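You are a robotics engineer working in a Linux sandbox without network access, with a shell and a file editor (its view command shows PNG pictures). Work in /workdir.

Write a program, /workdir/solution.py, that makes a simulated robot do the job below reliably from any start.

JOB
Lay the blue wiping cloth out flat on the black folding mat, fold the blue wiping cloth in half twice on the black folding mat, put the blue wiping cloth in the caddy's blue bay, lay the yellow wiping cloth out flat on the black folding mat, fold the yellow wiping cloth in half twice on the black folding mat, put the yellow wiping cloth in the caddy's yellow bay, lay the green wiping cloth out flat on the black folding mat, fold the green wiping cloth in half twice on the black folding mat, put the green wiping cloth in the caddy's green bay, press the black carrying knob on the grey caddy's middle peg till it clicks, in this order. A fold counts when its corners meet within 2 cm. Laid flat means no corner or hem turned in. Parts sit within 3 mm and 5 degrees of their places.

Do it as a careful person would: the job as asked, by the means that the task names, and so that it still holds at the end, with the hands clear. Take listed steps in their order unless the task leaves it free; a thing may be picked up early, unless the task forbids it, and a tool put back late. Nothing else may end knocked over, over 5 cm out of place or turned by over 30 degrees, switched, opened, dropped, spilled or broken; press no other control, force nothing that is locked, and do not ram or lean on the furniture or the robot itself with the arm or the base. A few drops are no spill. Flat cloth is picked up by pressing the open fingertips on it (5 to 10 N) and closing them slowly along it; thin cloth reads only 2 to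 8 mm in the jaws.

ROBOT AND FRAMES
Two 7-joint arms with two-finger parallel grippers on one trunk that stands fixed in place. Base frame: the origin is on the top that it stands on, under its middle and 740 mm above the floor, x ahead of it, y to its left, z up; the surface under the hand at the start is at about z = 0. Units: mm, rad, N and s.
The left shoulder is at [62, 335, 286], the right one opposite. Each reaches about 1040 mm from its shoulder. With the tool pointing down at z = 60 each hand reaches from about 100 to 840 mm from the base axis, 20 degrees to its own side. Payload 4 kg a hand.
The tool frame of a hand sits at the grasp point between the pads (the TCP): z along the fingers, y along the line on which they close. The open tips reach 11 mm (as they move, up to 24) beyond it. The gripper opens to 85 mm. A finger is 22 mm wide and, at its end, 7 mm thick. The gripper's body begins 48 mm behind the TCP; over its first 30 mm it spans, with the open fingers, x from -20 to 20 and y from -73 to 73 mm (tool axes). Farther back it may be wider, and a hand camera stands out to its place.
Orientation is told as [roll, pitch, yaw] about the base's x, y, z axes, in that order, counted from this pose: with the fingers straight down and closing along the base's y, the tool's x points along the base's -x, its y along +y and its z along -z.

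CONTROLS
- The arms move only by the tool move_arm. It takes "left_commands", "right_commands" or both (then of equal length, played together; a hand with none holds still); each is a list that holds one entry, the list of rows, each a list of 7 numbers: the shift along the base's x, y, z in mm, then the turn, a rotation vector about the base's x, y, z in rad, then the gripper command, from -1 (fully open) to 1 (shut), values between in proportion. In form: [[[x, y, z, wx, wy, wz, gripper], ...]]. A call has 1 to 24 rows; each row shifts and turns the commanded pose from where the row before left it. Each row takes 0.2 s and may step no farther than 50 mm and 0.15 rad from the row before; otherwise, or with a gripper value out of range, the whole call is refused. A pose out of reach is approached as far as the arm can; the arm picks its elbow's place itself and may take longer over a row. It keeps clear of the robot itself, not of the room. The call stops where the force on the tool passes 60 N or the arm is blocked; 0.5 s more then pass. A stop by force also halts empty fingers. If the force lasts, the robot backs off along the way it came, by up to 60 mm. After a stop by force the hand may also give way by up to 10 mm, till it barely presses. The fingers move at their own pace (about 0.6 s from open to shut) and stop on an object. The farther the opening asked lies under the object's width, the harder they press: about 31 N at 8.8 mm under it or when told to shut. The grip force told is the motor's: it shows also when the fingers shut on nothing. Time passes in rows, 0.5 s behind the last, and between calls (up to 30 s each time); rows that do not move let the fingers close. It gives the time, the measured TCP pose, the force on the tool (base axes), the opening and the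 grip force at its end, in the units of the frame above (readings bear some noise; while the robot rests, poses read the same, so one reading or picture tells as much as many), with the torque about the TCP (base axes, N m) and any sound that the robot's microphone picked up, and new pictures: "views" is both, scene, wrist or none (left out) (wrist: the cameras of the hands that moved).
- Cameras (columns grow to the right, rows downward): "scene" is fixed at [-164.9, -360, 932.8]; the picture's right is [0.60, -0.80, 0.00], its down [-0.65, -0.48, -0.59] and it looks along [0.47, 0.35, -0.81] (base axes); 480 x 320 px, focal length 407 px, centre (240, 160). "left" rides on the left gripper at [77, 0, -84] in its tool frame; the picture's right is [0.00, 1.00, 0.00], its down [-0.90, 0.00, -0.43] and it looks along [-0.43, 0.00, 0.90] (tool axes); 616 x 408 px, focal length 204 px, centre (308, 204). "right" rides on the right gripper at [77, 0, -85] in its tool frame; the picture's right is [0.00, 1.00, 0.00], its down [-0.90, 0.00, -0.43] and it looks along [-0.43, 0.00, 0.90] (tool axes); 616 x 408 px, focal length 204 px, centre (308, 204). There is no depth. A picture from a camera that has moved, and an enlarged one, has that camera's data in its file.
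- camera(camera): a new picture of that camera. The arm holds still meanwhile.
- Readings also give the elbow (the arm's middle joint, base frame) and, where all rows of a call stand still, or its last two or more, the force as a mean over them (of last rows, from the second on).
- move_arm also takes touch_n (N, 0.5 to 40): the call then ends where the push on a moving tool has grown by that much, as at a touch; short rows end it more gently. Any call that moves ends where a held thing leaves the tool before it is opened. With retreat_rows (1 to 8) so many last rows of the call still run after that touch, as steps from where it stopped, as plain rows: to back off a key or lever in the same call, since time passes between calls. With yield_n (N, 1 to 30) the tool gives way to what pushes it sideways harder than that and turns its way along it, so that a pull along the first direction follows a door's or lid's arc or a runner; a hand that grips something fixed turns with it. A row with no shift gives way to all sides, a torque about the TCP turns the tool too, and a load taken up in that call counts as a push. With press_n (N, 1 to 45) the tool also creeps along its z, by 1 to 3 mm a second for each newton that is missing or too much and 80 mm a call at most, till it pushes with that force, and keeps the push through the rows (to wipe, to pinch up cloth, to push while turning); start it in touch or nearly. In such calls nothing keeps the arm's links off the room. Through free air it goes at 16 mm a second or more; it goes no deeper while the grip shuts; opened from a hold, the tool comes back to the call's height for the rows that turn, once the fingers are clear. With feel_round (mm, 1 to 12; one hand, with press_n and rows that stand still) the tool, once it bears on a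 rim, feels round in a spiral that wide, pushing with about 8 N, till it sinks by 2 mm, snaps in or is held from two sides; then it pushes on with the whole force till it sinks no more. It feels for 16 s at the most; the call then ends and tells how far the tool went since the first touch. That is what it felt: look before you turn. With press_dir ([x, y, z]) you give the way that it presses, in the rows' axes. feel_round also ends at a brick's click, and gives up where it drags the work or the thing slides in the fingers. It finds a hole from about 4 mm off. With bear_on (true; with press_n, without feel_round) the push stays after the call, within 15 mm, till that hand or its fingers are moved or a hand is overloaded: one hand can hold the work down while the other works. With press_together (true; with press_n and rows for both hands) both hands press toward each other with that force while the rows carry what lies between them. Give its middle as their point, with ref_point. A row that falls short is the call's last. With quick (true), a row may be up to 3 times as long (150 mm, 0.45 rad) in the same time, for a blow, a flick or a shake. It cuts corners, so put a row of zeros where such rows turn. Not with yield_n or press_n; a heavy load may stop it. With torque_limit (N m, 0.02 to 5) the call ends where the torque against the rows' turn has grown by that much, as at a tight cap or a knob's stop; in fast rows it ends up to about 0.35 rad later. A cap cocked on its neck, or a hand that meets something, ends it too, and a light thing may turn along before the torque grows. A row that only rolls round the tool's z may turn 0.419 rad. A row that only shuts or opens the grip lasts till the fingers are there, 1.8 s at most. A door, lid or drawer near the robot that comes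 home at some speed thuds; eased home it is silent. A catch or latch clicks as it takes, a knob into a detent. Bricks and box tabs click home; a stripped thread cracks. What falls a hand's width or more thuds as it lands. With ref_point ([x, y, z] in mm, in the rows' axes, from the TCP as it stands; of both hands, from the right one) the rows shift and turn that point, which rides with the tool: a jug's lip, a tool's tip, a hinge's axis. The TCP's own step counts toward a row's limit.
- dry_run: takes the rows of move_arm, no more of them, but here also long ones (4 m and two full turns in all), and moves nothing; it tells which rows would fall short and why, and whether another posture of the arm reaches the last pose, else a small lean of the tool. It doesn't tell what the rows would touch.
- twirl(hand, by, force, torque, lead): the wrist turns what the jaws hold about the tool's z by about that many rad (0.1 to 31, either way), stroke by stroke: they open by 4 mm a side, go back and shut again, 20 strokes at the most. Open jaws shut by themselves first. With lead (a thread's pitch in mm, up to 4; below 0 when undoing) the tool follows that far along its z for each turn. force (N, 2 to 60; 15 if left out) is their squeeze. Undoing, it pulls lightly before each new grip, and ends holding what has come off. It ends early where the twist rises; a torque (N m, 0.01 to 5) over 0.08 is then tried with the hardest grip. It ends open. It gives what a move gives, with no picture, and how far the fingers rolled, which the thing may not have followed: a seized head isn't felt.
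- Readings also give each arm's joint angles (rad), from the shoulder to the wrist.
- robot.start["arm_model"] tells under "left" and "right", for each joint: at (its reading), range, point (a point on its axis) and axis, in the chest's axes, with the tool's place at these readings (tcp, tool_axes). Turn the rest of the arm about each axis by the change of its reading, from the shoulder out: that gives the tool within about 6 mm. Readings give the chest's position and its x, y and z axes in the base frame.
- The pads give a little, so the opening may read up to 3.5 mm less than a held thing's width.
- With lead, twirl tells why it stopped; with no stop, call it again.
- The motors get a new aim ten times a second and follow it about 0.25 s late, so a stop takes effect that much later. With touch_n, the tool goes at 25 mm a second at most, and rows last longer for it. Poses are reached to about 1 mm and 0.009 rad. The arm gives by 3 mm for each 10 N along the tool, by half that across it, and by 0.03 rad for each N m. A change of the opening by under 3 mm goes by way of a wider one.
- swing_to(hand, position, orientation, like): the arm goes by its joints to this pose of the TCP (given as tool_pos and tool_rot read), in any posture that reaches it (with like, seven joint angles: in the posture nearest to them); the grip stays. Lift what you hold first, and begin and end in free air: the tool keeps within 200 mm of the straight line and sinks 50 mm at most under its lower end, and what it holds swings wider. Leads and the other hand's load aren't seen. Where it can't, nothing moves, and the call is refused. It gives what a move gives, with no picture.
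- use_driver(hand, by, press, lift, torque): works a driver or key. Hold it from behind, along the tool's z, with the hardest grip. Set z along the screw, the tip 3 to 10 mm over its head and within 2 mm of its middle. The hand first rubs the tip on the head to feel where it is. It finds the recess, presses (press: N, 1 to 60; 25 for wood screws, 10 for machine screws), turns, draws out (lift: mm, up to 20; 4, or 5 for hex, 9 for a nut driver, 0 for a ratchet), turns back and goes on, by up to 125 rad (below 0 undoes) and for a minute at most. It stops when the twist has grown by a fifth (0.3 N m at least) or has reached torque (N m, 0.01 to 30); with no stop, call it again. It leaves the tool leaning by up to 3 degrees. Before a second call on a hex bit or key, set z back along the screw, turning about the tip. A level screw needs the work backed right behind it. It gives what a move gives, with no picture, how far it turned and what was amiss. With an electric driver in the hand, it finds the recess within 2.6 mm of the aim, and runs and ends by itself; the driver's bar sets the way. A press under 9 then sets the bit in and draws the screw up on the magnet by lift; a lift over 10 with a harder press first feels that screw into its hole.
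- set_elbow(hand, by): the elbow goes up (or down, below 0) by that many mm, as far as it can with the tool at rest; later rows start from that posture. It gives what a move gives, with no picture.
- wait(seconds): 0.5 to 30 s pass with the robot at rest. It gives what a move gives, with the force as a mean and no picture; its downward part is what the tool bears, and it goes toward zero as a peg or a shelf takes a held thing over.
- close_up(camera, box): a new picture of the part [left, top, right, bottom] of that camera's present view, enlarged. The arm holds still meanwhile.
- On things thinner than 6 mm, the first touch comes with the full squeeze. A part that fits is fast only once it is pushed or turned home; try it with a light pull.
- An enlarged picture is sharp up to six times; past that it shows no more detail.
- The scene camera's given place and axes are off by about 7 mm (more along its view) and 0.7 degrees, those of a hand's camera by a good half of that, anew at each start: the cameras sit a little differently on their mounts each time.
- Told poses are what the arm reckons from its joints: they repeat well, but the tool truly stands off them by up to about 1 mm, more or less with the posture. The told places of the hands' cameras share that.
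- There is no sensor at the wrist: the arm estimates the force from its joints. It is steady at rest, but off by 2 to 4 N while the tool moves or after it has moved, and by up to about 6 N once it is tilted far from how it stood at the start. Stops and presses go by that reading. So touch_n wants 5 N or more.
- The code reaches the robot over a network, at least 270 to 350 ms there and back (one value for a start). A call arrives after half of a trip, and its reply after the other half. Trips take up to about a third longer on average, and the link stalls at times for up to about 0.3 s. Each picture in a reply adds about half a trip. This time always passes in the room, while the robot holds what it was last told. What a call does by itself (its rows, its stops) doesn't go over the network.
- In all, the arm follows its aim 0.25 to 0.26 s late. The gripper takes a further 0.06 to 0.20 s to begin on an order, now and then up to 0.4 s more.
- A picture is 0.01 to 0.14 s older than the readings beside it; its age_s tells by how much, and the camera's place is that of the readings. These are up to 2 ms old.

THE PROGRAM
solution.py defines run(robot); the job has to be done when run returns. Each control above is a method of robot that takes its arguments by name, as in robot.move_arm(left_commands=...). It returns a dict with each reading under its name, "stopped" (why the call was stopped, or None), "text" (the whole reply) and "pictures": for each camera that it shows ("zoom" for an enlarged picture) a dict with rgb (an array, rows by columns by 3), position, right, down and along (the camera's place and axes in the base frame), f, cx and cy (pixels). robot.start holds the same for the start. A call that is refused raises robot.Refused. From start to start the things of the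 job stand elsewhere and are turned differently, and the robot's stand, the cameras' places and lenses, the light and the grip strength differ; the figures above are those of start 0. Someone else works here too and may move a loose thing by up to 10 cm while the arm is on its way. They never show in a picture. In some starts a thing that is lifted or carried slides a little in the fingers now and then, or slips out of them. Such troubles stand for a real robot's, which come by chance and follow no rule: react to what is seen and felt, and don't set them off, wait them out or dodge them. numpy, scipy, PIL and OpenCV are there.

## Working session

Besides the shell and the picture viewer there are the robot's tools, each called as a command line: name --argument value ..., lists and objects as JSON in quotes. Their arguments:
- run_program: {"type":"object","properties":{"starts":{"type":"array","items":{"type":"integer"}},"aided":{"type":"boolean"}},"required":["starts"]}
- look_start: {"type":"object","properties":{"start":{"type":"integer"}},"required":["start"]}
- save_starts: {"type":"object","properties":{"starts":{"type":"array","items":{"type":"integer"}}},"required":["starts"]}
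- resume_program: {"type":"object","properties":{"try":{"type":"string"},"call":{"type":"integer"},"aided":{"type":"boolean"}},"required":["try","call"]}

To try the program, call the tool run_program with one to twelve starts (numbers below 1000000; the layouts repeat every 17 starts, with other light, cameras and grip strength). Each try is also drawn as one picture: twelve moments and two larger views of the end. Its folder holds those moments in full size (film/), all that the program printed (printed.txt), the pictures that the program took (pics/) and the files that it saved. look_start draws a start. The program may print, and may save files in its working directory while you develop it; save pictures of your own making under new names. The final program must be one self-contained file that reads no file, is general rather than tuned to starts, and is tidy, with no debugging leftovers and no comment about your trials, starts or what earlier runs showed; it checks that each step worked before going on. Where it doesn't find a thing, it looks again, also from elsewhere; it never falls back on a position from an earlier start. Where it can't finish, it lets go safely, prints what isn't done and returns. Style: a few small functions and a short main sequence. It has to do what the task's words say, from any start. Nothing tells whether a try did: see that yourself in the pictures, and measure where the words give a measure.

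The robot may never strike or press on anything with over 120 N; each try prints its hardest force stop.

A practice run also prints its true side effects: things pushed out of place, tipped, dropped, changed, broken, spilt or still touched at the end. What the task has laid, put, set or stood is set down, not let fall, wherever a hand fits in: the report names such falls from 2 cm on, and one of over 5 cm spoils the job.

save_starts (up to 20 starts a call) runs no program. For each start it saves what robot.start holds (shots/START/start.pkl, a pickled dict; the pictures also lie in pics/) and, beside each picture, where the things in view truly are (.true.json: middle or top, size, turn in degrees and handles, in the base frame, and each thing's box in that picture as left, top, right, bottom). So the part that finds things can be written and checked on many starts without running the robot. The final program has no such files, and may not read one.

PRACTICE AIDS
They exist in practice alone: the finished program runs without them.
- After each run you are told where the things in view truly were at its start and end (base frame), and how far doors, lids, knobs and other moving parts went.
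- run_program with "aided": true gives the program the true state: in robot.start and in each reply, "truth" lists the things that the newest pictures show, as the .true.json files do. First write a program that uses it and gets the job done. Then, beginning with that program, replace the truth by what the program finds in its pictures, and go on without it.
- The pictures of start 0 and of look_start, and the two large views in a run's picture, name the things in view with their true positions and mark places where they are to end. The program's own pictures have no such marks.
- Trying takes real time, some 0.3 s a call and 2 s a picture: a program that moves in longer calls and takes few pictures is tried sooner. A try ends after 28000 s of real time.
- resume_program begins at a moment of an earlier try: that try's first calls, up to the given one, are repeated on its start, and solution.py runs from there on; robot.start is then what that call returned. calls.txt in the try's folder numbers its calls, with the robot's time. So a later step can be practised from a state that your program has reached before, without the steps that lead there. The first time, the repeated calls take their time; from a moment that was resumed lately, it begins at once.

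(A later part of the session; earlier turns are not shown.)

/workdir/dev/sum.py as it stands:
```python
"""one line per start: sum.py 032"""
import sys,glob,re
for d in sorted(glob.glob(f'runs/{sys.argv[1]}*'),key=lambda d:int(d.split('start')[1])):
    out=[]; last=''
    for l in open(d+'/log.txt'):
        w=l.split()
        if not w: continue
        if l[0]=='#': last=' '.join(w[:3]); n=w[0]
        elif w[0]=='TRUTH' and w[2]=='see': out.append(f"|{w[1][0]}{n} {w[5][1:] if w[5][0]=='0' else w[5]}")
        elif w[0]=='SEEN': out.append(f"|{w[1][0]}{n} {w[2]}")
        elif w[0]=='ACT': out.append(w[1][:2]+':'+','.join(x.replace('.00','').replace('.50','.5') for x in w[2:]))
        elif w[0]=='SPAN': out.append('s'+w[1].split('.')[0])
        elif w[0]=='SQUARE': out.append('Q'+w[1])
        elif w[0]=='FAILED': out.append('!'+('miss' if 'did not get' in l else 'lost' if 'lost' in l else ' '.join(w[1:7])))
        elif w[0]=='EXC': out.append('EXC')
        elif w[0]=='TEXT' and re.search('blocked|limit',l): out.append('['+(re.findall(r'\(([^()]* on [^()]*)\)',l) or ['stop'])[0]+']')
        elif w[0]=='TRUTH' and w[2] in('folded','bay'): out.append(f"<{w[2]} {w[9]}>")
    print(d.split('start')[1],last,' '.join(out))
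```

```bash
cd /workdir; sed -n '112,347p' src/d_cloth.py
```

```text
    return None


def likely_hems(cloth):
    """Stretches of the outline, as (promise, first point, last point), that may be one hem of the cloth."""
    count = len(cloth.ring)
    for first, last in itertools.permutations(cloth.corners, 2):
        distance, arc = length(first.point - last.point), (last.index - first.index) % count
        full = np.interp(distance, (152, 215, 236), (0, 0.45, 1))
        fits = 0.03 if distance > SIDE + 12 else 0.2 + 1.8 * min(1, distance / arc) ** 14 * full
        if 140 < arc < 0.55 * count:
            yield (first.trust + 0.05) * (last.trust + 0.05) * fits, first.index + 21, first.index + arc - 21
    for corner, arc in itertools.product(cloth.corners, (150, -150, 175, -175, 200, -200)):
        straight = length(cloth.ring[(corner.index + arc) % count] - corner.point) / abs(arc)
        promise = (corner.trust + 0.05) * 0.35 * min(straight, 1) ** 6 * np.sqrt(abs(arc) / 200)
        yield promise, *sorted((corner.index + 21 * np.sign(arc), corner.index + arc))


def choose_lift(bench, cloth, held_last, chance):
    """The most promising lift that the hands can do, as (way, courses, length between the hands if it shows)."""
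    best, least = None, 0.015 if cloth.spread < 0.42 and len(held_last) != 1 else 0.0005
    for promise, first, last in sorted(likely_hems(cloth), reverse=True):
        grips = cloth.grip(first), cloth.grip(last)
        promise *= (1, 0.6, 0.05 if cloth.spread < 0.85 else 0.3)[sum(any(length(place - old) < 55 for old in held_last) for place, _ in grips)]
        span = length(grips[0][0] - grips[1][0])
        shortened = cloth.box.filled > 0.85 and span < cloth.box.size.max() - 72
        promise *= 0.2 ** (shortened + sum(bench.straddles(*grip) for grip in grips))
        if promise < least or min(abs(place - bench.caddy).max() for place, _ in grips) < 205:
            continue
        for order, way in ((grips, -X), (grips[::-1], X)):
            lift = plan_lift(bench, dict(zip(HANDS, order)), way)
            worth = lift and promise * np.exp(-0.4 * lift[0]) * chance.uniform(0.7, 1)
            if lift and worth > least:
                best, least = (way, lift[2], span if span > max(190, 0.95 * (last - first)) else None), worth
                note = promise, lift[0], grips[0][0], grips[1][0], span, last - first  #D
    if best: dbg('PAIR', *note)  #D
    return best


def shake(hands):
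    swings = (50, -50, 50, -50, 50, -50, 50, -50, -50, 50, 50, 0, 0, 0, 0, 0)
    carry(hands, {hand: [hands.to(hand, hands.place(hand) + swing * X) for swing in swings] for hand in HANDS}, 125)


def hang_and_lay(hands, bench, way, courses, span):
    """Lifts the cloth that both hands hold by an edge, lays it out and tells where it let go.

    The lower hem lands beside the mat, whose edge then catches and opens whatever is tucked under."""
    carry(hands, {hand: [hands.to(hand, pose[:2], z, pose[2]) for pose, z in zip(course, (110, 200, 250, 275, 285))]
                  for hand, course in courses.items()}, 35)
    if span is None:
        hands.move({hand: [hands.to(hand, bench.work - 60 * way + SIGN[hand] * 135 * Y)] for hand in HANDS},
                   step=4, touch_n=5)
        span = length(hands.place("left") - hands.place("right")) - 6
    dbg('SPAN', span, way); tr('up')  #D
    if span > 260 and hands.holding(["right"]):
        let_go(hands, ["left"])
        park(hands, "left")
        return trail(hands, bench)
    shake(hands)
    landing = (bench.mat.centre - bench.work) @ way - bench.mat.size[0] / 2 - 50
    for course in ([(landing, 245), (landing, 200)],
                   [(landing + 65, 150), (landing + 135, 90), (landing + 185, 52), (65, 35), (100, 10)]):
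        carry(hands, {hand: [hands.to(hand, bench.work + ahead * way + SIGN[hand] * span / 2 * Y, z)
                             for ahead, z in course] for hand in HANDS}, 22)
    let_go(hands, HANDS)
    return [hands.place(hand) for hand in HANDS]


def lift_and_lay(hands, bench, way, courses, span):
    """Lays the cloth anew by two points; if one slips, the other hand draws it out rather than leave a heap."""
    hover(hands, {hand: (course[0, :2], course[0, 2]) for hand, course in courses.items()}, 44)
    pinch(hands, HANDS)
    try:
        return hang_and_lay(hands, bench, way, courses, span)
    except Missed:
        back = bench.work - (hands.place("left") + hands.place("right")) / 2
        hands.move({hand: [hands.to(hand, hands.place(hand) + back + 100 * np.sign(back[0]) * X, 25)]
                    for hand in HANDS if hands.aim[hand][6] < 1}, step=22)
        raise


def trail(hands, bench):
    """Lets the cloth hang from the right hand and draws it out slantwise over the mat."""
    way = unit(Y - X)
    end, place = bench.work + 135 * way, hands.place("right")
    turn = np.clip(wrist_turn("right", place, hands.aim["right"][3]), 1.2, 5)
    carry(hands, {"right": [hands.to("right", z=max(200, hands.aim["right"][2])),
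                            hands.to("right", end - 310 * way, 350, 0.5 - turn)]}, 35)
    drape(hands, {"right": end}, way, [(313, 308), (263, 284), (110, 199), (33, 101), (0, 8)])
    let_go(hands, ["right"])
    return [end]


def draw_onto_mat(hands, bench, cloth, chance):
    """Takes the cloth by one corner; slides it onto the mat, or lays it anew if it is there already."""
    toward = np.zeros(2) if bench.mat.holds(cloth.centre, -20) else unit(bench.work - cloth.centre)

    def promise(choice):
        place, way = cloth.grip(choice[1])
        lean = within_reach("right", np.r_[place, 0, 0, 0, 0, 0])[4:6]
        awkward = (6 * abs(cross(way, lean)) + length(lean) + bench.straddles(place, way)
                   + 3 * (abs(place - bench.caddy).max() < 205))
        return choice[0] + (place - cloth.centre) @ toward / 150 - awkward + chance.uniform(0, 0.3)

    choices = [(corner.trust, corner.index + side) for corner in cloth.corners for side in (21, -21)]
    place, way = cloth.grip(max(choices + [(0.1, index) for index in range(0, len(cloth.ring), 30)], key=promise)[1])
    hover(hands, {"right": (place, closing_yaw("right", place, across(way)))}, 44)
    pinch(hands, ["right"], 3)
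    if not toward.any():
        return trail(hands, bench)
    end = bench.work + 105 * toward
    yaw = np.clip(hands.aim["right"][3], -5, -0.3)
    carry(hands, {"right": [hands.to("right", place + 20 * toward, 60), hands.to("right", end - 20 * toward, 60, yaw),
                            hands.to("right", end, 12, yaw)]}, 25)
    let_go(hands, ["right"])
    return [end]


def smooth(hands, bench, corners, goals):
    """Presses on the tips of two opposite corners with the shut fingers and strokes them to their places."""
    def on_mat(corner):
        places = corner.front + np.arange(11, 120)[:, None] * corner.inward
        return places[bench.mat.holds(places, -3).argmax()]

    pairs = dict(zip(HANDS, sorted(zip(corners, goals), key=lambda pair: -pair[1][1])))
    hover(hands, {hand: (on_mat(corner), SIGN[hand] * QUARTER) for hand, (corner, _) in pairs.items()}, 0)
    hands.move({hand: [hands.to(hand, z=25), hands.to(hand, z=5)] for hand in HANDS}, step=35, least=2)
    hands.move({hand: [hands.to(hand), hands.to(hand, hands.place(hand) + goal - corner.ideal - corner.inward)]
                for hand, (corner, goal) in pairs.items()}, step=8, least=3, press_n=6)
    hands.move({hand: [hands.to(hand, z=110)] for hand in HANDS})


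def iron(hands, bench, cure, fold, inward, depth=0.0):
    """Opens what is turned in or pleated at a point of the outline, and presses its crease flat.

    A flap on top is swept out by one finger while the other pins the cloth. A small one underneath is scooped up,
    and stays behind when the fingers open again. A pleat is spread along the hem."""
    hand = "left" if fold[1] > bench.work[1] + 60 else "right"
    yaw = closing_yaw(hand, fold, across(inward) if cure == "spread" else inward)
    if cure == "swept":
        hover(hands, {hand: (fold + (depth + 20) * inward, yaw)}, 0, -0.05 * inward)
        knead(hands, [hand], 12 * [depth + 19] + [min(2 * depth + 28, 80)], drift=-inward / 2)
    elif cure == "scooped":
        hover(hands, {hand: (fold + inward, yaw)}, 32)
        knead(hands, [hand], [8, 36])
    else:
        hover(hands, {hand: (fold + 8 * inward, yaw)}, 12)
        knead(hands, [hand], [56])
    hands.move({hand: [hands.to(hand, z=30)] + [hands.to(hand, fold, z, gap=0) for z in (30, 30, 9, 2, 2, 60)]},
               least=2)


class Square:
    """A cloth that lies nearly open: its corners, matched to their places on the mat."""

    def __init__(self, bench, cloth, corners):
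        self.goals = bench.work + SIDE / 2 * np.array([[1, 1], [-1, 1], [-1, -1], [1, -1]]) @ bench.mat.axes
        self.corners = min((corners[k:] + corners[:k] for k in range(4)),
                           key=lambda order: length([corner.ideal for corner in order] - self.goals).sum())
        self.points = points = np.array([corner.ideal for corner in self.corners])
        self.dent = cloth.dent(corners)
        sides, diagonals = length(points - np.roll(points, 1, 0)), length(points[:2] - points[2:])
        self.misses = length(points - self.goals).reshape(2, 2).sum(0) - diagonals
        self.placed = (sides.min() > SIDE - 11 and diagonals.min() > 1.414 * SIDE - 10 and abs(cloth.box.angle) < 0.15
                       and np.ptp(diagonals) < 16
                       and bench.mat.holds(cloth.ring, -4).all() and all(corner.sharp for corner in corners))
        self.flat = self.placed and cloth.spread > 0.96 and self.dent[0] < 6
        dbg('SQUARE', sum(c.sharp for c in corners), sides, diagonals, length(points - self.goals), cloth.spread, cloth.creases[:, 2].max(), 'dent', self.dent[0], [c.feat for c in self.corners])  #D

    def untucked(self, cloth, held):
        """Whether nothing seems to lie underneath, where pressing would crease it, after a lay by these points."""
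        def clean(hem, slack):
            corners = [self.corners[slot] for slot in hem]
            return (length(corners[0].ideal - corners[1].ideal) > SIDE - slack
                    and all(corner.sharp or cloth.shows_flap(corner) for corner in corners))

        order = np.argsort(length(self.points - np.mean(held, axis=0)))
        return cloth.spread > 0.88 and clean(order[2:], 11) and (clean(order[:2], 16) or length(held[0] - held[-1]) > 187)


def touch_up(hands, bench, cloth, square, done, chance):
    """Does the next thing that a nearly open cloth needs, if any is left; done lists what it has had so far."""
    blunt = [slot for slot, corner in enumerate(square.corners) if not corner.sharp]
    deeds, (depth, dent, inward) = [deed for deed, _ in done], square.dent
    if depth > 5.5 and cloth.spread > 0.96 and deeds[-1:] == ["smoothed"] and "spread" not in deeds:
        done.append(("spread", []))
        dbg('ACT spread', int(depth), cloth.roughness(dent, 25))  #D
        iron(hands, bench, "spread", dent, inward)
        return True
    for slot in blunt:
        corner, had = square.corners[slot], [deed for deed, slots in done if slot in slots]
        shows = cloth.shows_flap(corner)
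        if had[-1:] == ["smoothed"] or (not had and shows and corner.missing > 12):
            cures = ["swept", "scooped"] if shows or chance.random() < 0.2 else ["scooped", "swept"]
            cure = next((cure for cure in cures if cure not in had), None)
            if not cure or (cure == "scooped" and corner.missing > 13):
                return False
            done.append((cure, [slot]))
            dbg('ACT', 'top' if cure == 'swept' else 'under', slot, int(corner.missing), int(shows))  #D
            iron(hands, bench, cure, corner.front, corner.inward, np.clip(corner.missing, 14, 30))
            return True
    if len(done) > 11 or deeds[-3:] == 3 * ["smoothed"]:
        return False
    first = max((0, 1), key=lambda k: square.misses[k] + 25 * (k in blunt or k + 2 in blunt)
                - 200 * (done[-1:] == [("smoothed", [k, k + 2])]))
    done.append(("smoothed", [first, first + 2]))
    dbg('ACT smooth', first)  #D
    smooth(hands, bench, square.corners[first::2], square.goals[first::2])
    return True


def lay_flat(hands, bench, colour, chance):
    """Works on the cloth till it lies flat and square on the mat, and returns its corners."""
    done, held, doubts = [], [], 0
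    for _ in range(V['rounds']):
        tag(colour + '_see', colour)  #D
        cloth = bench.see_cloth(colour)
        corners = cloth.square()
        tr('see'); vary_lay(); tag('')  #D
        square = corners and Square(bench, cloth, corners)
        if square and square.flat:
            return square.points
        try:
            ready = square and (done or not held or square.untucked(cloth, held) or doubts > 1 and cloth.spread > 0.88)
            doubts = 0 if ready else doubts + (cloth.spread > 0.88)
            if ready and touch_up(hands, bench, cloth, square, done, chance):
                continue
            lift = bench.mat.holds(cloth.centre, 10) and choose_lift(bench, cloth, [] if done else held, chance)
            dbg('ACT', *(('lift',) if lift else ('draw',)))  #D
            done = []
            held = lift_and_lay(hands, bench, *lift) if lift else draw_onto_mat(hands, bench, cloth, chance)
        except (Failed, hands.robot.Refused) as trouble:
            dbg('FAILED', trouble)  #D
            set_down(hands)
    raise Failed(f"the {colour} cloth would not lie flat")
```

```bash
cd /workdir; cat dev/s.sh | head -5; dev/s.sh 102 | cut -c1-520
```

```text
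#!/bin/bash
cd /workdir; python3 dev/sum.py $1 | sed -E 's/\|([byg])#([0-9]+) /|/g; s/sm:([01])/s\1/g; s/<folded 2[0-9][0-9]> //g; s/a fold of the [a-z]+ cloth/uneven/g'
51 #556 [2842] t=1556.3 |.40 li: s264 |.28 li: s163 |.27 li: s131 |.31 li: s134 |.29 li: s138 |.32 li: s139 |.30 li: s264 |.38 li: s138 |.52 li: s180 |.66 li: s182 |.90 Q2 li: s197 |.88 Q2 li: s163 |.92 Q2 s0 |.96 Q3 sp:6,0.04 |.95 li: s202 |.95 Q3 s1 |.97 Q4 s0 |.97 Q4 fo:2 <folded 5> st:y <bay 8> |.41 dr: |.64 li: s198 |.98 Q4 s0 |.99 Q4 fo:2 <folded 10> st:y <bay 15> |.40 dr: |.59 li: s191 |.92 Q4 s1 |.98 Q4 fo:2 <folded 10> st:x !miss <folded 9> st:x <bay 45>
52 #523 [2503] t=1454.1 |.39 li: s264 |.39 li: s154 |.43 li: s149 |.46 li: s183 |.90 Q4 s1 |.96 Q4 sp:6,0.05 |.99 Q4 fo:2 <folded 10> st:y <bay 10> |.48 dr: |.72 li: s192 |.94 Q4 s1 |.96 Q4 s0 |.98 Q4 fo:2 <folded 48> !uneven |.26 li: s132 |.31 li: s238 |.57 li: s125 |.91 Q3 li: s203 |.96 li: s199 |.95 Q4 fo:2 <folded 29> st:y <bay 8> |.41 dr: |.64 li: s193 |.93 Q3 s0 |.95 Q4 s1 |1.00 Q4 fo:2 <folded 14> st:x <bay 20>
53 #534 [2623] t=1518.9 |.44 li: s198 |.61 li: s179 |.89 li: s206 |.95 Q3 li: s199 |.92 Q4 s1 |.89 Q3 to:3,-2,1 |.89 Q4 s0 |.99 Q4 fo:2 <folded 13> st:y <bay 12> |.42 dr: |.66 li: s202 |.70 li: s164 |.90 Q4 li: s194 |.96 Q3 s1 |.98 Q4 s0 |.98 Q4 fo:2 <folded 8> st:y <bay 8> !the yellow cloth does not lie |.38 li: s209 |.48 li: s205 |.98 Q3 s1 |.96 Q3 to:1,10,0 |.97 Q4 fo:2 <folded 11> st:y !miss <folded 11> st:y <bay 19> !the yellow cloth does not lie |.44 li: !miss |.41 li: s196 |.51 li: s128 |.83 li: s217 |.94 li
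54 #556 [2771] t=1519.2 |.41 li: s264 |.40 li: s161 |.84 Q4 li: s196 |.95 Q4 s0 |1.00 Q4 fo:2 <folded 8> st:y <bay 18> |.41 dr: |.69 li: s195 |.97 Q2 s1 |1.00 Q4 fo:2 <folded 4> st:y <bay 10> |.29 dr: |.40 li: s264 |.27 li: s130 |.33 li: s214 |.54 li: s199 |.56 li: s122 |.54 li: s213 |.59 li: s202 |.94 Q3 to:1,15,1 |.95 Q4 s1 |.98 Q4 fo:2 <folded 7> st:x <bay 10> !the green cloth does not lie |.39 li: !miss |.38 li: s130 |.35 li: s149 |.34 li: s152 |.49 li: s229 |.43
55 #487 [2139] t=1292.7 |.40 li: s189 |.89 Q3 s0 |.94 Q3 to:2,14,0 |.94 Q4 s1 |.91 Q4 s0 |.93 Q3 to:1,0,0 |.94 Q3 s1 |.91 Q4 s0 |.92 Q3 un:1,2,0 |.93 Q3 s1 |.92 Q3 li: s201 |.96 Q4 fo:2 <folded 4> st:y <bay 24> |.32 dr: |.55 li: s201 |.94 Q4 s1 |.96 Q4 s0 |.98 Q4 s1 |.97 Q4 li: s206 |.95 Q4 s0 |.98 Q4 fo:2 <folded 5> st:y <bay 12> |.40 dr: |.64 li: s185 |.95 Q4 li: s198 |.97 Q4 s0 |1.00 Q4 fo:2 <folded 4> st:x !miss <folded 5> st:x <bay 5>
56 #573 [2836] t=1522.8 |.42 li: s264 |.32 li: s244 |.22 li: s187 |.24 li: s154 |.38 li: s174 |.60 li: !lost |.47 li: !lost |.29 dr: !lost |.19 dr: !lost |.24 dr: |.45 li: [stop] !a move was stopped: stopped in |.38 li: [stop] !a move was stopped: stopped in |.24 li: s179 |.55 li: !lost |.31 li: !lost |.26 li: !lost |.40 li: !lost |.28 li: !lost |.26 li: !lost |.44 li: !lost !the blue cloth would not lie |.24 li: !lost |.24 dr: !lost |.27 li: !lost |.28 dr: |.22 dr: |.32 li: s199 |.61 li: s131 |.80 Q2 li: s193 |.92
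57 #528 [3236] t=1535.2 |.32 li: s217 |.79 li: s192 |.95 Q4 s0 |.95 Q4 fo:2 <folded 18> st:y <bay 15> |.43 dr: |.62 li: !lost |.58 li: !lost |.30 dr: |.31 li: s129 |.32 dr: |.38 li: s178 |.61 li: s187 |.85 Q2 li: s192 |.88 li: !lost |.61 li: s163 |.53 li: s199 |.76 li: s157 |.75 li: s181 |.81 li: s183 |.78 li: s185 |.84 Q0 li: s194 |.86 Q1 s1 |.84 Q2 to:2,15,1 |.84 Q2 s0 !the yellow cloth would not lie |.90 Q3 to:2,26,1 |.91 li: s193 |.88 Q0 li: s191 |.77 Q3 li: s150 |.71 Q2 li: s193 |.77 li: s159 |.74 Q2 li: s192 
58 #390 [1881] t=1146.8 |.41 li: s205 |.85 Q3 li: s183 |.94 Q4 s1 |1.00 Q4 fo:2 <folded 11> st:y <bay 8> |.39 dr: |.63 li: s195 |.81 Q4 li: s205 |.95 Q3 s1 |1.00 Q4 sp:7,0.09 |.99 Q4 fo:2 <folded 6> st:y <bay 9> |.39 dr: |.48 li: s173 |.88 Q4 li: s195 |.97 Q4 s0 |.99 Q4 fo:2 <folded 3> st:x !miss <folded 3> st:x <bay 18>
59 #486 [2201] t=1355.1 |.44 li: s136 |.69 li: s139 |.87 li: s197 |.97 li: s203 |.98 li: !miss |.90 Q2 to:2,22,1 |.92 Q3 s0 |.96 Q3 un:0,10,0 |.97 Q3 s0 |.96 Q3 to:0,12,0 |.96 Q4 s1 |.99 Q4 fo:2 <folded 10> st:y <bay 12> |.36 dr: |.43 li: s126 |.53 li: s172 |.83 Q4 li: s197 |.95 Q3 s0 |.96 Q3 sp:9,0.07 |.98 Q4 s1 |1.00 Q4 fo:2 <folded 11> st:y <bay 10> |.41 dr: |.54 li: s201 |.85 Q3 li: s198 |.97 Q4 s0 |.99 Q4 fo:2 <folded 7> st:x <bay 8>
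60 #504 [2381] t=1438.7 |.39 li: s130 |.72 li: s196 |.90 Q3 s0 |.96 Q4 sp:9,0.06 |.96 Q4 s0 |.97 Q4 s1 |.96 Q4 s0 |.97 Q4 li: s203 |.96 Q3 s0 |.99 Q3 to:2,13,1 |.99 Q4 fo:2 <folded 7> st:y !miss <folded 7> st:y <bay 10> |.42 dr: |.76 li: !lost |.50 li: s196 |.60 li: s205 |.96 Q4 fo:2 <folded 5> st:y !lost <folded 5> st:y <bay 8> |.42 dr: |.41 li: s196 !lost |.32 dr: |.30 li: s163 |.82 li: s177 |.94 Q3 li: s204 |.96 Q4 s1 |.99 Q4 fo:2 <folded 11> st:x <bay 14>
61 #563 [2541] t=1534.8 |.41 li: s217 |.78 li: s189 |.92 li: s198 |.95 li: s195 |.90 Q3 s1 |.98 Q3 to:3,14,1 |.97 Q3 s1 |.96 Q3 li: s202 |.98 Q3 to:2,12,1 |.97 Q3 s0 |.99 Q3 li: s208 |.98 Q3 s0 |1.00 Q3 to:2,11,1 |.98 Q3 s0 |.98 Q3 un:2,11,1 |1.00 Q3 s0 |1.00 Q3 li: s205 |.97 Q3 to:1,16,1 |.96 Q3 s1 |.98 Q3 un:1,12,0 !the blue cloth would not lie |.99 Q3 s1 |.99 Q3 un:1,11,0 |.98 Q3 s1 |.99 Q3 to:1,14,0 |.99 Q3 s1 |.98 Q3 li: !lost |.52 li: s209 |.56 li: s206 |.57 li: s239 |.73 li: s184 |.88 Q2 to:2,14,1 |.93 Q2 s1
65 #407 [1825] t=1148.0 |.40 li: s131 |.74 li: s203 |.90 Q4 li: s189 |.96 Q2 s1 |.96 Q4 s0 |1.00 Q4 fo:2 <folded 6> st:y <bay 8> |.39 dr: |.65 li: s183 |.90 Q2 li: s203 |.97 Q3 s0 |.97 Q4 fo:2 <folded 12> st:y <bay 16> |.41 dr: |.42 li: s125 |.87 Q3 li: s191 |.92 Q3 s1 |.91 Q4 s0 |1.00 Q4 fo:2 <folded 9> st:x <bay 8>
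```

```bash
cd /workdir; wc -l src/*; cat src/a_hands.py src/b_see.py
```

```text
  208 src/a_hands.py
  225 src/b_see.py
  146 src/c_look.py
  347 src/d_cloth.py
  211 src/e_fold.py
   93 src/f_knob.py
 1230 total
"""Lays out, folds and stows three wiping cloths, then presses the carrying knob onto the caddy."""
import contextlib
import itertools
import re

import cv2
import numpy as np
from scipy.ndimage import gaussian_filter1d
from scipy.signal import find_peaks
from scipy.spatial.transform import Rotation

HANDS = ("left", "right")
SIGN = {"left": 1, "right": -1}
SHOULDER = {hand: np.array([62.0, 335.0 * SIGN[hand], 286.0]) for hand in HANDS}
TIP = 24.0  # from the grasp point to the shut fingertips
WRIST = 334.0  # from the fingertips to the wrist joint
NEAREST = 256.0  # how near the wrist can come to its shoulder
UPPER_ARM, FOREARM = 465.0, 350.0  # the left upper arm may not lean back
WRIST_LIMIT = 625.0, 298.0  # a wrist farther ahead or farther left brings the arm to a wall of the room
CAMERA = np.array([-77.0, 0.0, 109.0])  # a hand's camera from its fingertips, at yaw 0
CAMERA_AXES = np.array([[0, 1, 0], [0.903, 0, 0.43], [0.43, 0, -0.903]])
SIDE = 245.0  # of a cloth
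FOLD_LINE = 395.0  # how far ahead a fold must lie for both hands to lean over it
WALL = 38.0  # height of the caddy's walls
HUES = {"blue": (195, 240), "yellow": (40, 70), "green": (105, 165)}
X, Y = np.eye(2)
QUARTER = np.pi / 2


class Failed(Exception):
    """A step could not be done."""


class Missed(Failed):
    """The fingers did not get or keep their hold."""


class Stuck(Exception):
    """The arms keep meeting a force, so that it is not safe to go on."""


def length(vector):
    return np.linalg.norm(vector, axis=-1)


def unit(vector):
    return vector / max(length(vector), 1e-9)


def cross(a, b):
    return a[..., 0] * b[..., 1] - a[..., 1] * b[..., 0]


def across(vector):
    return np.array([-vector[1], vector[0]])


def bearing(vector):
    return np.arctan2(vector[1], vector[0])


def heading(angle):
    return np.array([np.cos(angle), np.sin(angle)])


# ---------------------------------------------------------------- moving
# A pose is [x, y, z of the fingertips, yaw, lean along x, lean along y, gap between the fingers].

def attitude(pose):
    return Rotation.from_rotvec([pose[5], -pose[4], 0]) * Rotation.from_euler("z", pose[3])


def behind(pose, distance):
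    """The point on the tool's axis that far behind the fingertips."""
    return pose[:3] + attitude(pose).apply([0, 0, distance])


def shortening(gap):
    """How much shorter the open fingers are than the shut ones."""
    return 13.5 * (gap / 85) ** 2.7


def within_reach(hand, pose):
    """The pose, leaning as far as it must to keep the arm off the room's walls and the wrist off the shoulder."""
    def cramped():
        wrist = behind(pose, WRIST) - SHOULDER[hand]
        return length(wrist) < NEAREST or (hand == "left" and length(wrist - (0, 0, UPPER_ARM)) < FOREARM)

    pose = pose.copy()
    while (behind(pose, WRIST)[:2] > WRIST_LIMIT).any():
        pose[4:6] += 0.005 * (behind(pose, WRIST)[:2] > WRIST_LIMIT)
    while cramped():
        pose[4:6] += 0.005 * unit((SHOULDER[hand] - behind(pose, WRIST))[:2])
    return pose


def wrist_turn(hand, place, yaw):
    """How far the wrist is from the start of its one full turn."""
    return SIGN[hand] * (yaw - bearing(place - SHOULDER[hand][:2])) % (2 * np.pi)


def wrist_yaw(hand, place, yaw):
    """The same yaw, counted within the wrist's one full turn."""
    return bearing(place - SHOULDER[hand][:2]) + SIGN[hand] * wrist_turn(hand, place, yaw)


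class Hands:
    """Moves the hands through poses and takes pictures with their cameras."""

    def __init__(self, robot):
        self.robot, self.reading, self.clicked, self.stops = robot, robot.start, False, 0
        self.aim = {hand: np.array([0, 0, 0, 0, 0, 0, 85.0]) for hand in HANDS}
        self.aim = {hand: self.measured(hand) for hand in HANDS}
        self.camera_error = {hand: np.zeros((2, 3)) for hand in HANDS}  # as it shows from afar, and more near by

    def measured(self, hand):
        turn = Rotation.from_euler("xyz", self.reading[hand + "_tool_rot"])
        axis = turn.apply([0, 0, -1])
        lean = unit(axis[:2]) * np.arccos(min(1.0, -axis[2]))
        yaw = (Rotation.from_rotvec([-lean[1], lean[0], 0]) * turn).as_rotvec()[2]
        yaw += 2 * np.pi * np.round((self.aim[hand][3] - yaw) / (2 * np.pi))
        return np.r_[self.reading[hand + "_tool_pos"] + TIP * axis, yaw, lean, self.aim[hand][6]]

    def place(self, hand):
        return self.aim[hand][:2].copy()

    def opening(self, hand):
        return self.reading[hand + "_opening"]

    def holding(self, which):
        return all(self.opening(hand) > 0.35 and self.reading[hand + "_finger_force"] > 0.45 for hand in which)

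    def to(self, hand, place=None, z=None, yaw=None, lean=None, gap=None):
        """The hand's pose with some of its parts replaced."""
        pose = self.aim[hand].copy()
        for part, value in ((slice(0, 2), place), (2, z), (3, yaw), (slice(4, 6), lean), (6, gap)):
            if value is not None:
                pose[part] = value
        return pose

    def move(self, paths, step=45.0, least=1, **options):
        """Takes each hand through its list of poses, in rows of at most step mm."""
        fast = step > 50
        tracks = {hand: [self.measured(hand)] for hand in paths}
        for goals in zip(*paths.values()):
            legs = np.array([goal - tracks[hand][-1] for hand, goal in zip(paths, goals)])
            turn = (abs(legs[:, 3]) + length(legs[:, 4:6])).max() / (0.3 if fast else 0.11)
            count = int(np.ceil(max(least, turn, length(legs[:, :3]).max() / step)))
            for hand, goal in zip(paths, goals):
                tracks[hand] += list(np.linspace(tracks[hand][-1], goal, count + 1)[1:])
        rows = {}
        for hand, track in tracks.items():
            track = track[:1] + [within_reach(hand, pose) for pose in track[1:]]
            rows[hand + "_commands"] = [
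                np.r_[behind(b, TIP) - behind(a, TIP), (attitude(b) * attitude(a).inv()).as_rotvec(),
                      np.clip(1 - b[6] / 42.5, -1, 1)].tolist() for a, b in zip(track, track[1:])]
        for first in range(0, len(track) - 1, 24):
            part = {name: [every[first:first + 24]] for name, every in rows.items()}
            self.reading = self.robot.move_arm(**part, **options, **({"quick": True} if fast else {}))
            self.clicked |= bool(re.search(r"heard:.*(snap|click)", self.reading["text"]))
            if self.reading["stopped"]:
                break
        arrived = True
        for hand in paths:
            self.aim[hand] = paths[hand][-1].copy()
            reached = self.measured(hand)[:3]
            if "press_n" in options or self.reading["stopped"] or length(reached - self.aim[hand][:3]) > 12:
                self.aim[hand][:3], arrived = reached, False
        if self.reading["stopped"] and not options and "left the tool" not in self.reading["stopped"]:
            self.aim.update({hand: self.measured(hand) for hand in paths})
            self.stops += 1
            raise (Failed if self.stops < 4 else Stuck)(f"a move was stopped: {self.reading['stopped']}")
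        return arrived

    def swing(self, hand, place, z, yaw):
        """Goes there by the joints, with the elbow up."""
        like = [-SIGN[hand] * bearing(place - SHOULDER[hand][:2]), 0.4, 0, 1.6, 0, 1.2,
                np.pi - wrist_turn(hand, place, yaw)]
        goal = self.to(hand, place, z, wrist_yaw(hand, place, yaw), lean=0)
        pose = within_reach(hand, goal)
        self.reading = self.robot.swing_to(hand=hand, position=behind(pose, TIP).tolist(),
                                           orientation=attitude(pose).as_euler("xyz").tolist(),
                                           like=[float(angle) for angle in like])
        self.aim[hand] = goal

    def travel(self, hand, place, z, yaw, gap=None, lean=0):
        """Takes a hand there, by its joints if it has far to turn or its elbow has sunk."""
        yaw, joints = wrist_yaw(hand, place, yaw), self.reading[hand + "_joint angles"]
        roll = np.pi - wrist_turn(hand, place, yaw) - joints[6]
        toward_wall = hand == "left" and roll > 1 and place[1] > 100
        sunk = abs(joints[4]) > 0.45 or abs(joints[2]) > 1.2 or (hand == "left" and joints[2] < -0.4)
        if abs(yaw - self.aim[hand][3]) > 1.2 or abs(roll) > 2 or toward_wall or sunk:
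            self.swing(hand, place, max(z, 150), yaw)
        goal = self.to(hand, place, z, yaw, lean, gap)
        if not np.allclose(goal, self.aim[hand]):
            self.move({hand: [goal]}, step=80 if max(place[1], self.aim[hand][1]) < 330 else 30)

    def picture(self, hand, point, radius):
        """An enlarged picture of what lies within radius of a point."""
        pose = self.measured(hand)
        square = point + radius * np.array([[1, 1, 0], [1, -1, 0], [-1, 1, 0], [-1, -1, 0]])
        rays = (attitude(pose).inv().apply(square - pose[:3]) - CAMERA) @ CAMERA_AXES.T
        pixels = np.clip((308, 204) + 204 * rays[:, :2] / np.maximum(rays[:, 2:], 1), 0, (616, 408))
        box = [int(edge) for edge in np.r_[pixels.min(0), pixels.max(0)]]
        picture = dict(self.robot.close_up(camera=hand, box=box)["pictures"]["zoom"])
        error = (1, np.interp(pose[2], (80, 306), (1, 0))) @ self.camera_error[hand]
        picture["position"] = picture["position"] - attitude(pose).apply(error)
        return picture


# ---------------------------------------------------------------- seeing

class Plan:
    """A picture redrawn on a level plane, one pixel to the millimetre."""

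    def __init__(self, picture, centre, half=260, z=4.0):
        self.picture, self.origin = picture, centre - half
        x, y = np.meshgrid(*(start + np.arange(2 * half) for start in self.origin))
        self.points = np.dstack([x, y])
        rays = np.dstack([x, y, np.full_like(x, z)]) - picture["position"]
        slopes = rays @ np.c_[picture["right"], picture["down"]] / np.maximum(rays @ picture["along"], 1)[..., None]
        pixels = (picture["f"] * slopes + (picture["cx"] - 0.5, picture["cy"] - 0.5)).astype(np.float32)
        above_fingers = slopes[..., 1] < 0.16
        self.seen = ((pixels >= 0) & (pixels <= picture["rgb"].shape[1::-1])).all(2) & above_fingers
        rgb = cv2.remap(np.float32(picture["rgb"]), pixels, None, cv2.INTER_LINEAR, borderMode=cv2.BORDER_REPLICATE)
        rgb = cv2.GaussianBlur(rgb, (0, 0), 0.6)
        greys = rgb[self.seen & (np.ptp(rgb, axis=2) < 0.3 * rgb.max(2))]
        cast = np.median(greys / greys.mean(1, keepdims=True), axis=0) if len(greys) else 1.0
        self.rgb = np.float32(rgb / cast)
        self.hue, self.saturation, self.value = cv2.split(cv2.cvtColor(self.rgb, cv2.COLOR_RGB2HSV))

    def coloured(self, colour):
        low, high = HUES[colour]
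        vivid = (self.saturation > 0.28) & (self.saturation * self.value > 14)
        return self.seen & vivid & (self.hue > low) & (self.hue < high)

    def dark(self):
        return self.seen & (self.value < 0.55 * np.percentile(self.value[self.seen], 75)) & (self.saturation < 0.3)

    def outlines(self, mask, least):
        """The outlines of the patches of at least that area, largest first, anticlockwise in 1 mm steps."""
        mask = cv2.morphologyEx(np.uint8(mask), cv2.MORPH_CLOSE, np.ones((3, 3), np.uint8))
        mask = cv2.morphologyEx(mask, cv2.MORPH_OPEN, np.ones((3, 3), np.uint8))
        found = cv2.findContours(mask, cv2.RETR_EXTERNAL, cv2.CHAIN_APPROX_NONE)[0]
        rings = []
        for contour in sorted(found, key=cv2.contourArea, reverse=True):
            if cv2.contourArea(contour) > least:
                ring = gaussian_filter1d(contour[::-1, 0] + self.origin, 1.0, axis=0, mode="wrap")
                along = np.cumsum(length(ring - np.roll(ring, 1, 0)))
                rings.append(np.column_stack([np.interp(np.arange(along[-1]), along, part, period=along[-1])
                                              for part in ring.T]))
        return rings


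class Box:
    """The smallest rectangle round some points; its first axis is the one nearest to x."""

    def __init__(self, points):
        angle = np.radians((cv2.minAreaRect(np.float32(points))[2] + 45) % 90 - 45)
        self.angle, self.axes = angle, np.array([heading(angle), across(heading(angle))])
        local = points @ self.axes.T
        self.centre, self.size = (local.min(0) + local.max(0)) / 2 @ self.axes, np.ptp(local, axis=0)
        self.filled = area(points) / self.size.prod()

    def holds(self, points, margin=0.0):
        return (abs((points - self.centre) @ self.axes.T) < self.size / 2 + margin).all(-1)


def area(ring):
    return cv2.contourArea(np.float32(ring))


def find_mat(picture, centre):
    plan = Plan(picture, centre, z=2)
    dark = cv2.morphologyEx(np.uint8(plan.dark()), cv2.MORPH_OPEN, np.ones((9, 9), np.uint8))
    for ring in plan.outlines(dark, 25000):
        box = Box(cv2.convexHull(np.float32(ring))[:, 0])
        if SIDE + 20 < box.size.min() and box.size.max() < 420 and box.filled > 0.9:
            return box
    return None


def find_label(plan, colour):
    """The coloured square on the floor of a bay."""
    for ring in plan.outlines(plan.coloured(colour), 5000):
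        box = Box(cv2.convexHull(np.float32(ring))[:, 0])
        if 100 < box.size.min() and box.size.max() < 125 and box.filled > 0.9:
            return box
    return None


def find_disc(plan, radius, darker, allowed):
    """The middle of the best round edge; of a dark thing, only the side away from the camera shows."""
    light = cv2.GaussianBlur(np.log(plan.rgb.mean(2) + 10), (0, 0), 0.7)
    slope = np.dstack(np.gradient(light if darker else -light)[::-1])
    away = plan.points - plan.picture["position"][:2]
    total, count = 0.0, 0.0
    for way in map(heading, np.linspace(0, 2 * np.pi, 24, endpoint=False)):
        edge = (slope @ way) ** 3 / (length(slope) ** 3 + 0.012 ** 3) * plan.seen
        shows = (away @ way >= -0.4 * length(away)) | (not darker)
        total += shows * cv2.warpAffine(edge, np.c_[np.eye(2), -radius * way], edge.shape)
        count += shows
    score = cv2.GaussianBlur(total / count, (0, 0), 0.8) * allowed
    dbg('disc', score.max())  #D
    if score.max() < 0.4:
        return None
    best = plan.points[np.unravel_index(score.argmax(), score.shape)]
    near = length(plan.points - best) < 3
    return np.average(plan.points[near], axis=0, weights=np.maximum(score[near], 0) ** 4)


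def find_knob(picture, centre, half, taken=()):
    plan = Plan(picture, centre, half, z=51)
    small, large = (cv2.getStructuringElement(cv2.MORPH_ELLIPSE, (size, size)) for size in (23, 71))
    value = cv2.GaussianBlur(plan.value, (0, 0), 1.5)
    spot = cv2.morphologyEx(value, cv2.MORPH_CLOSE, large) / (cv2.dilate(value, small) + 1) * plan.seen
    spot *= cv2.blur(plan.saturation, (15, 15)) < 0.35
    for middle in taken:
        spot *= abs(plan.points - middle).max(2) > 85
    dbg('spot', spot.max())  #D
    return find_disc(plan, 17.7, True, spot > max(1.2, spot.max() ** 0.6))


def find_peg(picture, centre, half):
    return find_disc(Plan(picture, centre, half, z=WALL), 11.6, False, True)


def fit_line(points):
    middle = points.mean(0)
    way = np.linalg.svd(points - middle, full_matrices=False)[2][0]
    way *= np.sign(way @ (points[-1] - points[0]))
    return middle, way, abs(cross(points - middle, way)).max()


def meeting_point(ring, index, offsets):
    """Where the outline's stretches on both sides of a point would meet, their directions, and how bent they are."""
    (p, u, bent_p), (q, v, bent_q) = (fit_line(ring.take(index + side * offsets, 0, mode="wrap")) for side in (1, -1))
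    return p + u * cross(q - p, v) / max(cross(u, v), 0.1), u, v, max(bent_p, bent_q)


class Corner:
    """A bend in a cloth's outline, and how much it looks like one of the cloth's own corners."""

    def __init__(self, cloth, index, turns):
        ring = cloth.ring
        meeting, u, v, bent = meeting_point(ring, index, np.arange(3, 21))
        blunt, angle = length(ring - meeting).min(), np.degrees(np.arccos(np.clip(u @ v, -1, 1)))
        self.index, self.point = index, meeting if blunt < 4 else ring[index]
        runs = [9 + np.argmax(np.r_[abs(turns.take(index + side * np.arange(9, 240), mode="wrap")) > 0.42, True])
                for side in (1, -1)]
        doubt = (min(abs(angle - 87) / 14, 2.0 if angle < 87 else 5.0) + max(blunt - 2, 0) / 3 + bent
                 + 8 * cloth.roughness(ring[index], 42) + 40 / (min(runs) + 20))
        self.trust = 1 / (1 + np.exp(doubt - 3))
        ideal, u, v, _ = meeting_point(ring, index, np.arange(45, 100))
        self.inward, near = unit(u + v), ring.take(index + np.arange(-60, 61), 0, mode="wrap")
        depths = (near - ideal) @ self.inward
        self.missing = depths.min()
        self.sharp = 68 < angle < 112 and blunt < 4 and self.missing < 11
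        front = near[depths < self.missing + 7].mean(0)
        self.front = self.point if self.sharp else front - ((front - ideal) @ self.inward - self.missing) * self.inward
        self.ideal = self.point if self.sharp else ideal
        self.feat = [angle, blunt, self.missing, length(ideal - self.point)]  #D


class Cloth:
    """A cloth as seen from above."""

    def __init__(self, plan, ring):
        self.ring, self.box, self.spread = ring, Box(ring), area(ring) / SIDE ** 2
        mask = cv2.fillPoly(np.zeros(plan.seen.shape, np.uint8), [np.int32(np.round(ring - plan.origin))], 1)
        self.centre = plan.points[mask > 0].mean(0)
        self.whole = plan.seen[cv2.dilate(mask, np.ones((5, 5))) > 0].all()
        weight, inner = np.float32(cv2.erode(mask, np.ones((3, 3)))), cv2.erode(mask, np.ones((7, 7))) > 0
        fine, coarse = (cv2.GaussianBlur(np.log(plan.rgb + 15) * weight[..., None], (0, 0), blur)[inner]
                        / cv2.GaussianBlur(weight, (0, 0), blur)[inner][:, None] for blur in (1.2, 4))
        self.creases = np.c_[plan.points[inner], abs(fine - coarse).max(1)]
        self.slopes = np.dstack(np.gradient(cv2.GaussianBlur(np.log(plan.value + 15), (0, 0), 0.8))[::-1])[inner]
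        before, after = ring - np.roll(ring, 8, 0), np.roll(ring, -8, 0) - ring
        turns = np.arctan2(cross(before, after), (before * after).sum(1))
        self.corners = [Corner(self, i, turns) for i in np.flatnonzero(turns > 0.5)
                        if turns[i] >= turns.take(range(i - 9, i + 10), mode="wrap").max()]

    def farthest(self, way):
        return self.ring[(self.ring @ way).argmax()]

    def nearest(self, place):
        return self.ring[length(self.ring - place).argmin()]

    def roughness(self, place, radius):
        near = self.creases[length(self.creases[:, :2] - place) < radius, 2]
        return np.percentile(np.r_[near, 1.0], 95)

    def stagger(self, outward):
        """How far the top layer ends short of that corner, as the shade on the layers under it shows."""
        steps, axes = [], -np.sign(self.box.axes @ outward)[:, None] * self.box.axes
        for inward, along in (axes, axes[::-1]):
            end = (self.ring @ along).min()
            depth = self.creases[:, :2] @ inward - (self.ring[self.ring @ along < end + 30] @ inward).min()
            run = self.creases[:, :2] @ along - end - 15
            rise = np.clip(self.slopes @ inward, -0.03, 0.03) * (0 < run) * (run < 45) / 45
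            edges = [max(rise @ np.maximum(1 - abs(depth - start - slant * run), 0)
                         for slant in np.linspace(-0.2, 0.2, 17)) for start in range(30)]
            steps.append(max(find_peaks(edges, height=0.009)[0], default=0))
        dbg('STAGGER', steps)  #D
        return length(steps)

    def shows_flap(self, corner):
        return self.roughness(corner.front, max(corner.missing, 14) + 8) > 0.065

    def dent(self, corners):
        """The deepest dent in the hems between these corners, as (depth, point, inward)."""
        dents = []
        for first, last in zip(corners, corners[1:] + corners[:1]):
            hem = np.roll(self.ring, -first.index, 0)[4:(last.index - first.index) % len(self.ring) - 3]
            inward = across(unit(last.point - first.point))
            for reach in (18, 30):
                depths = (hem[reach:-reach] - (hem[:-2 * reach] + hem[2 * reach:]) / 2) @ inward
                dents.append((depths.max(), hem[reach + depths.argmax()], inward))
        return max(dents, key=lambda dent: dent[0])

    def square(self):
        """The four corners, anticlockwise, if the cloth lies nearly open."""
        if self.spread < 0.72 or len(self.corners) < 4:
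            return None
        best = max(itertools.combinations(self.corners, 4), key=lambda four: area([one.point for one in four]))
        points = np.array([corner.point for corner in best])
        sides = length(points - np.roll(points, 1, 0))
        return list(best) if 180 < sides.min() and sides.max() < 256 and area(points) > 0.85 * area(self.ring) else None

    def grip(self, index):
        """Where to pinch the edge at this point of the outline, and which way the edge runs there."""
        middle, way, _ = fit_line(self.ring.take(range(index - 11, index + 12), 0, mode="wrap"))
        return middle + 18 * across(way), way
```

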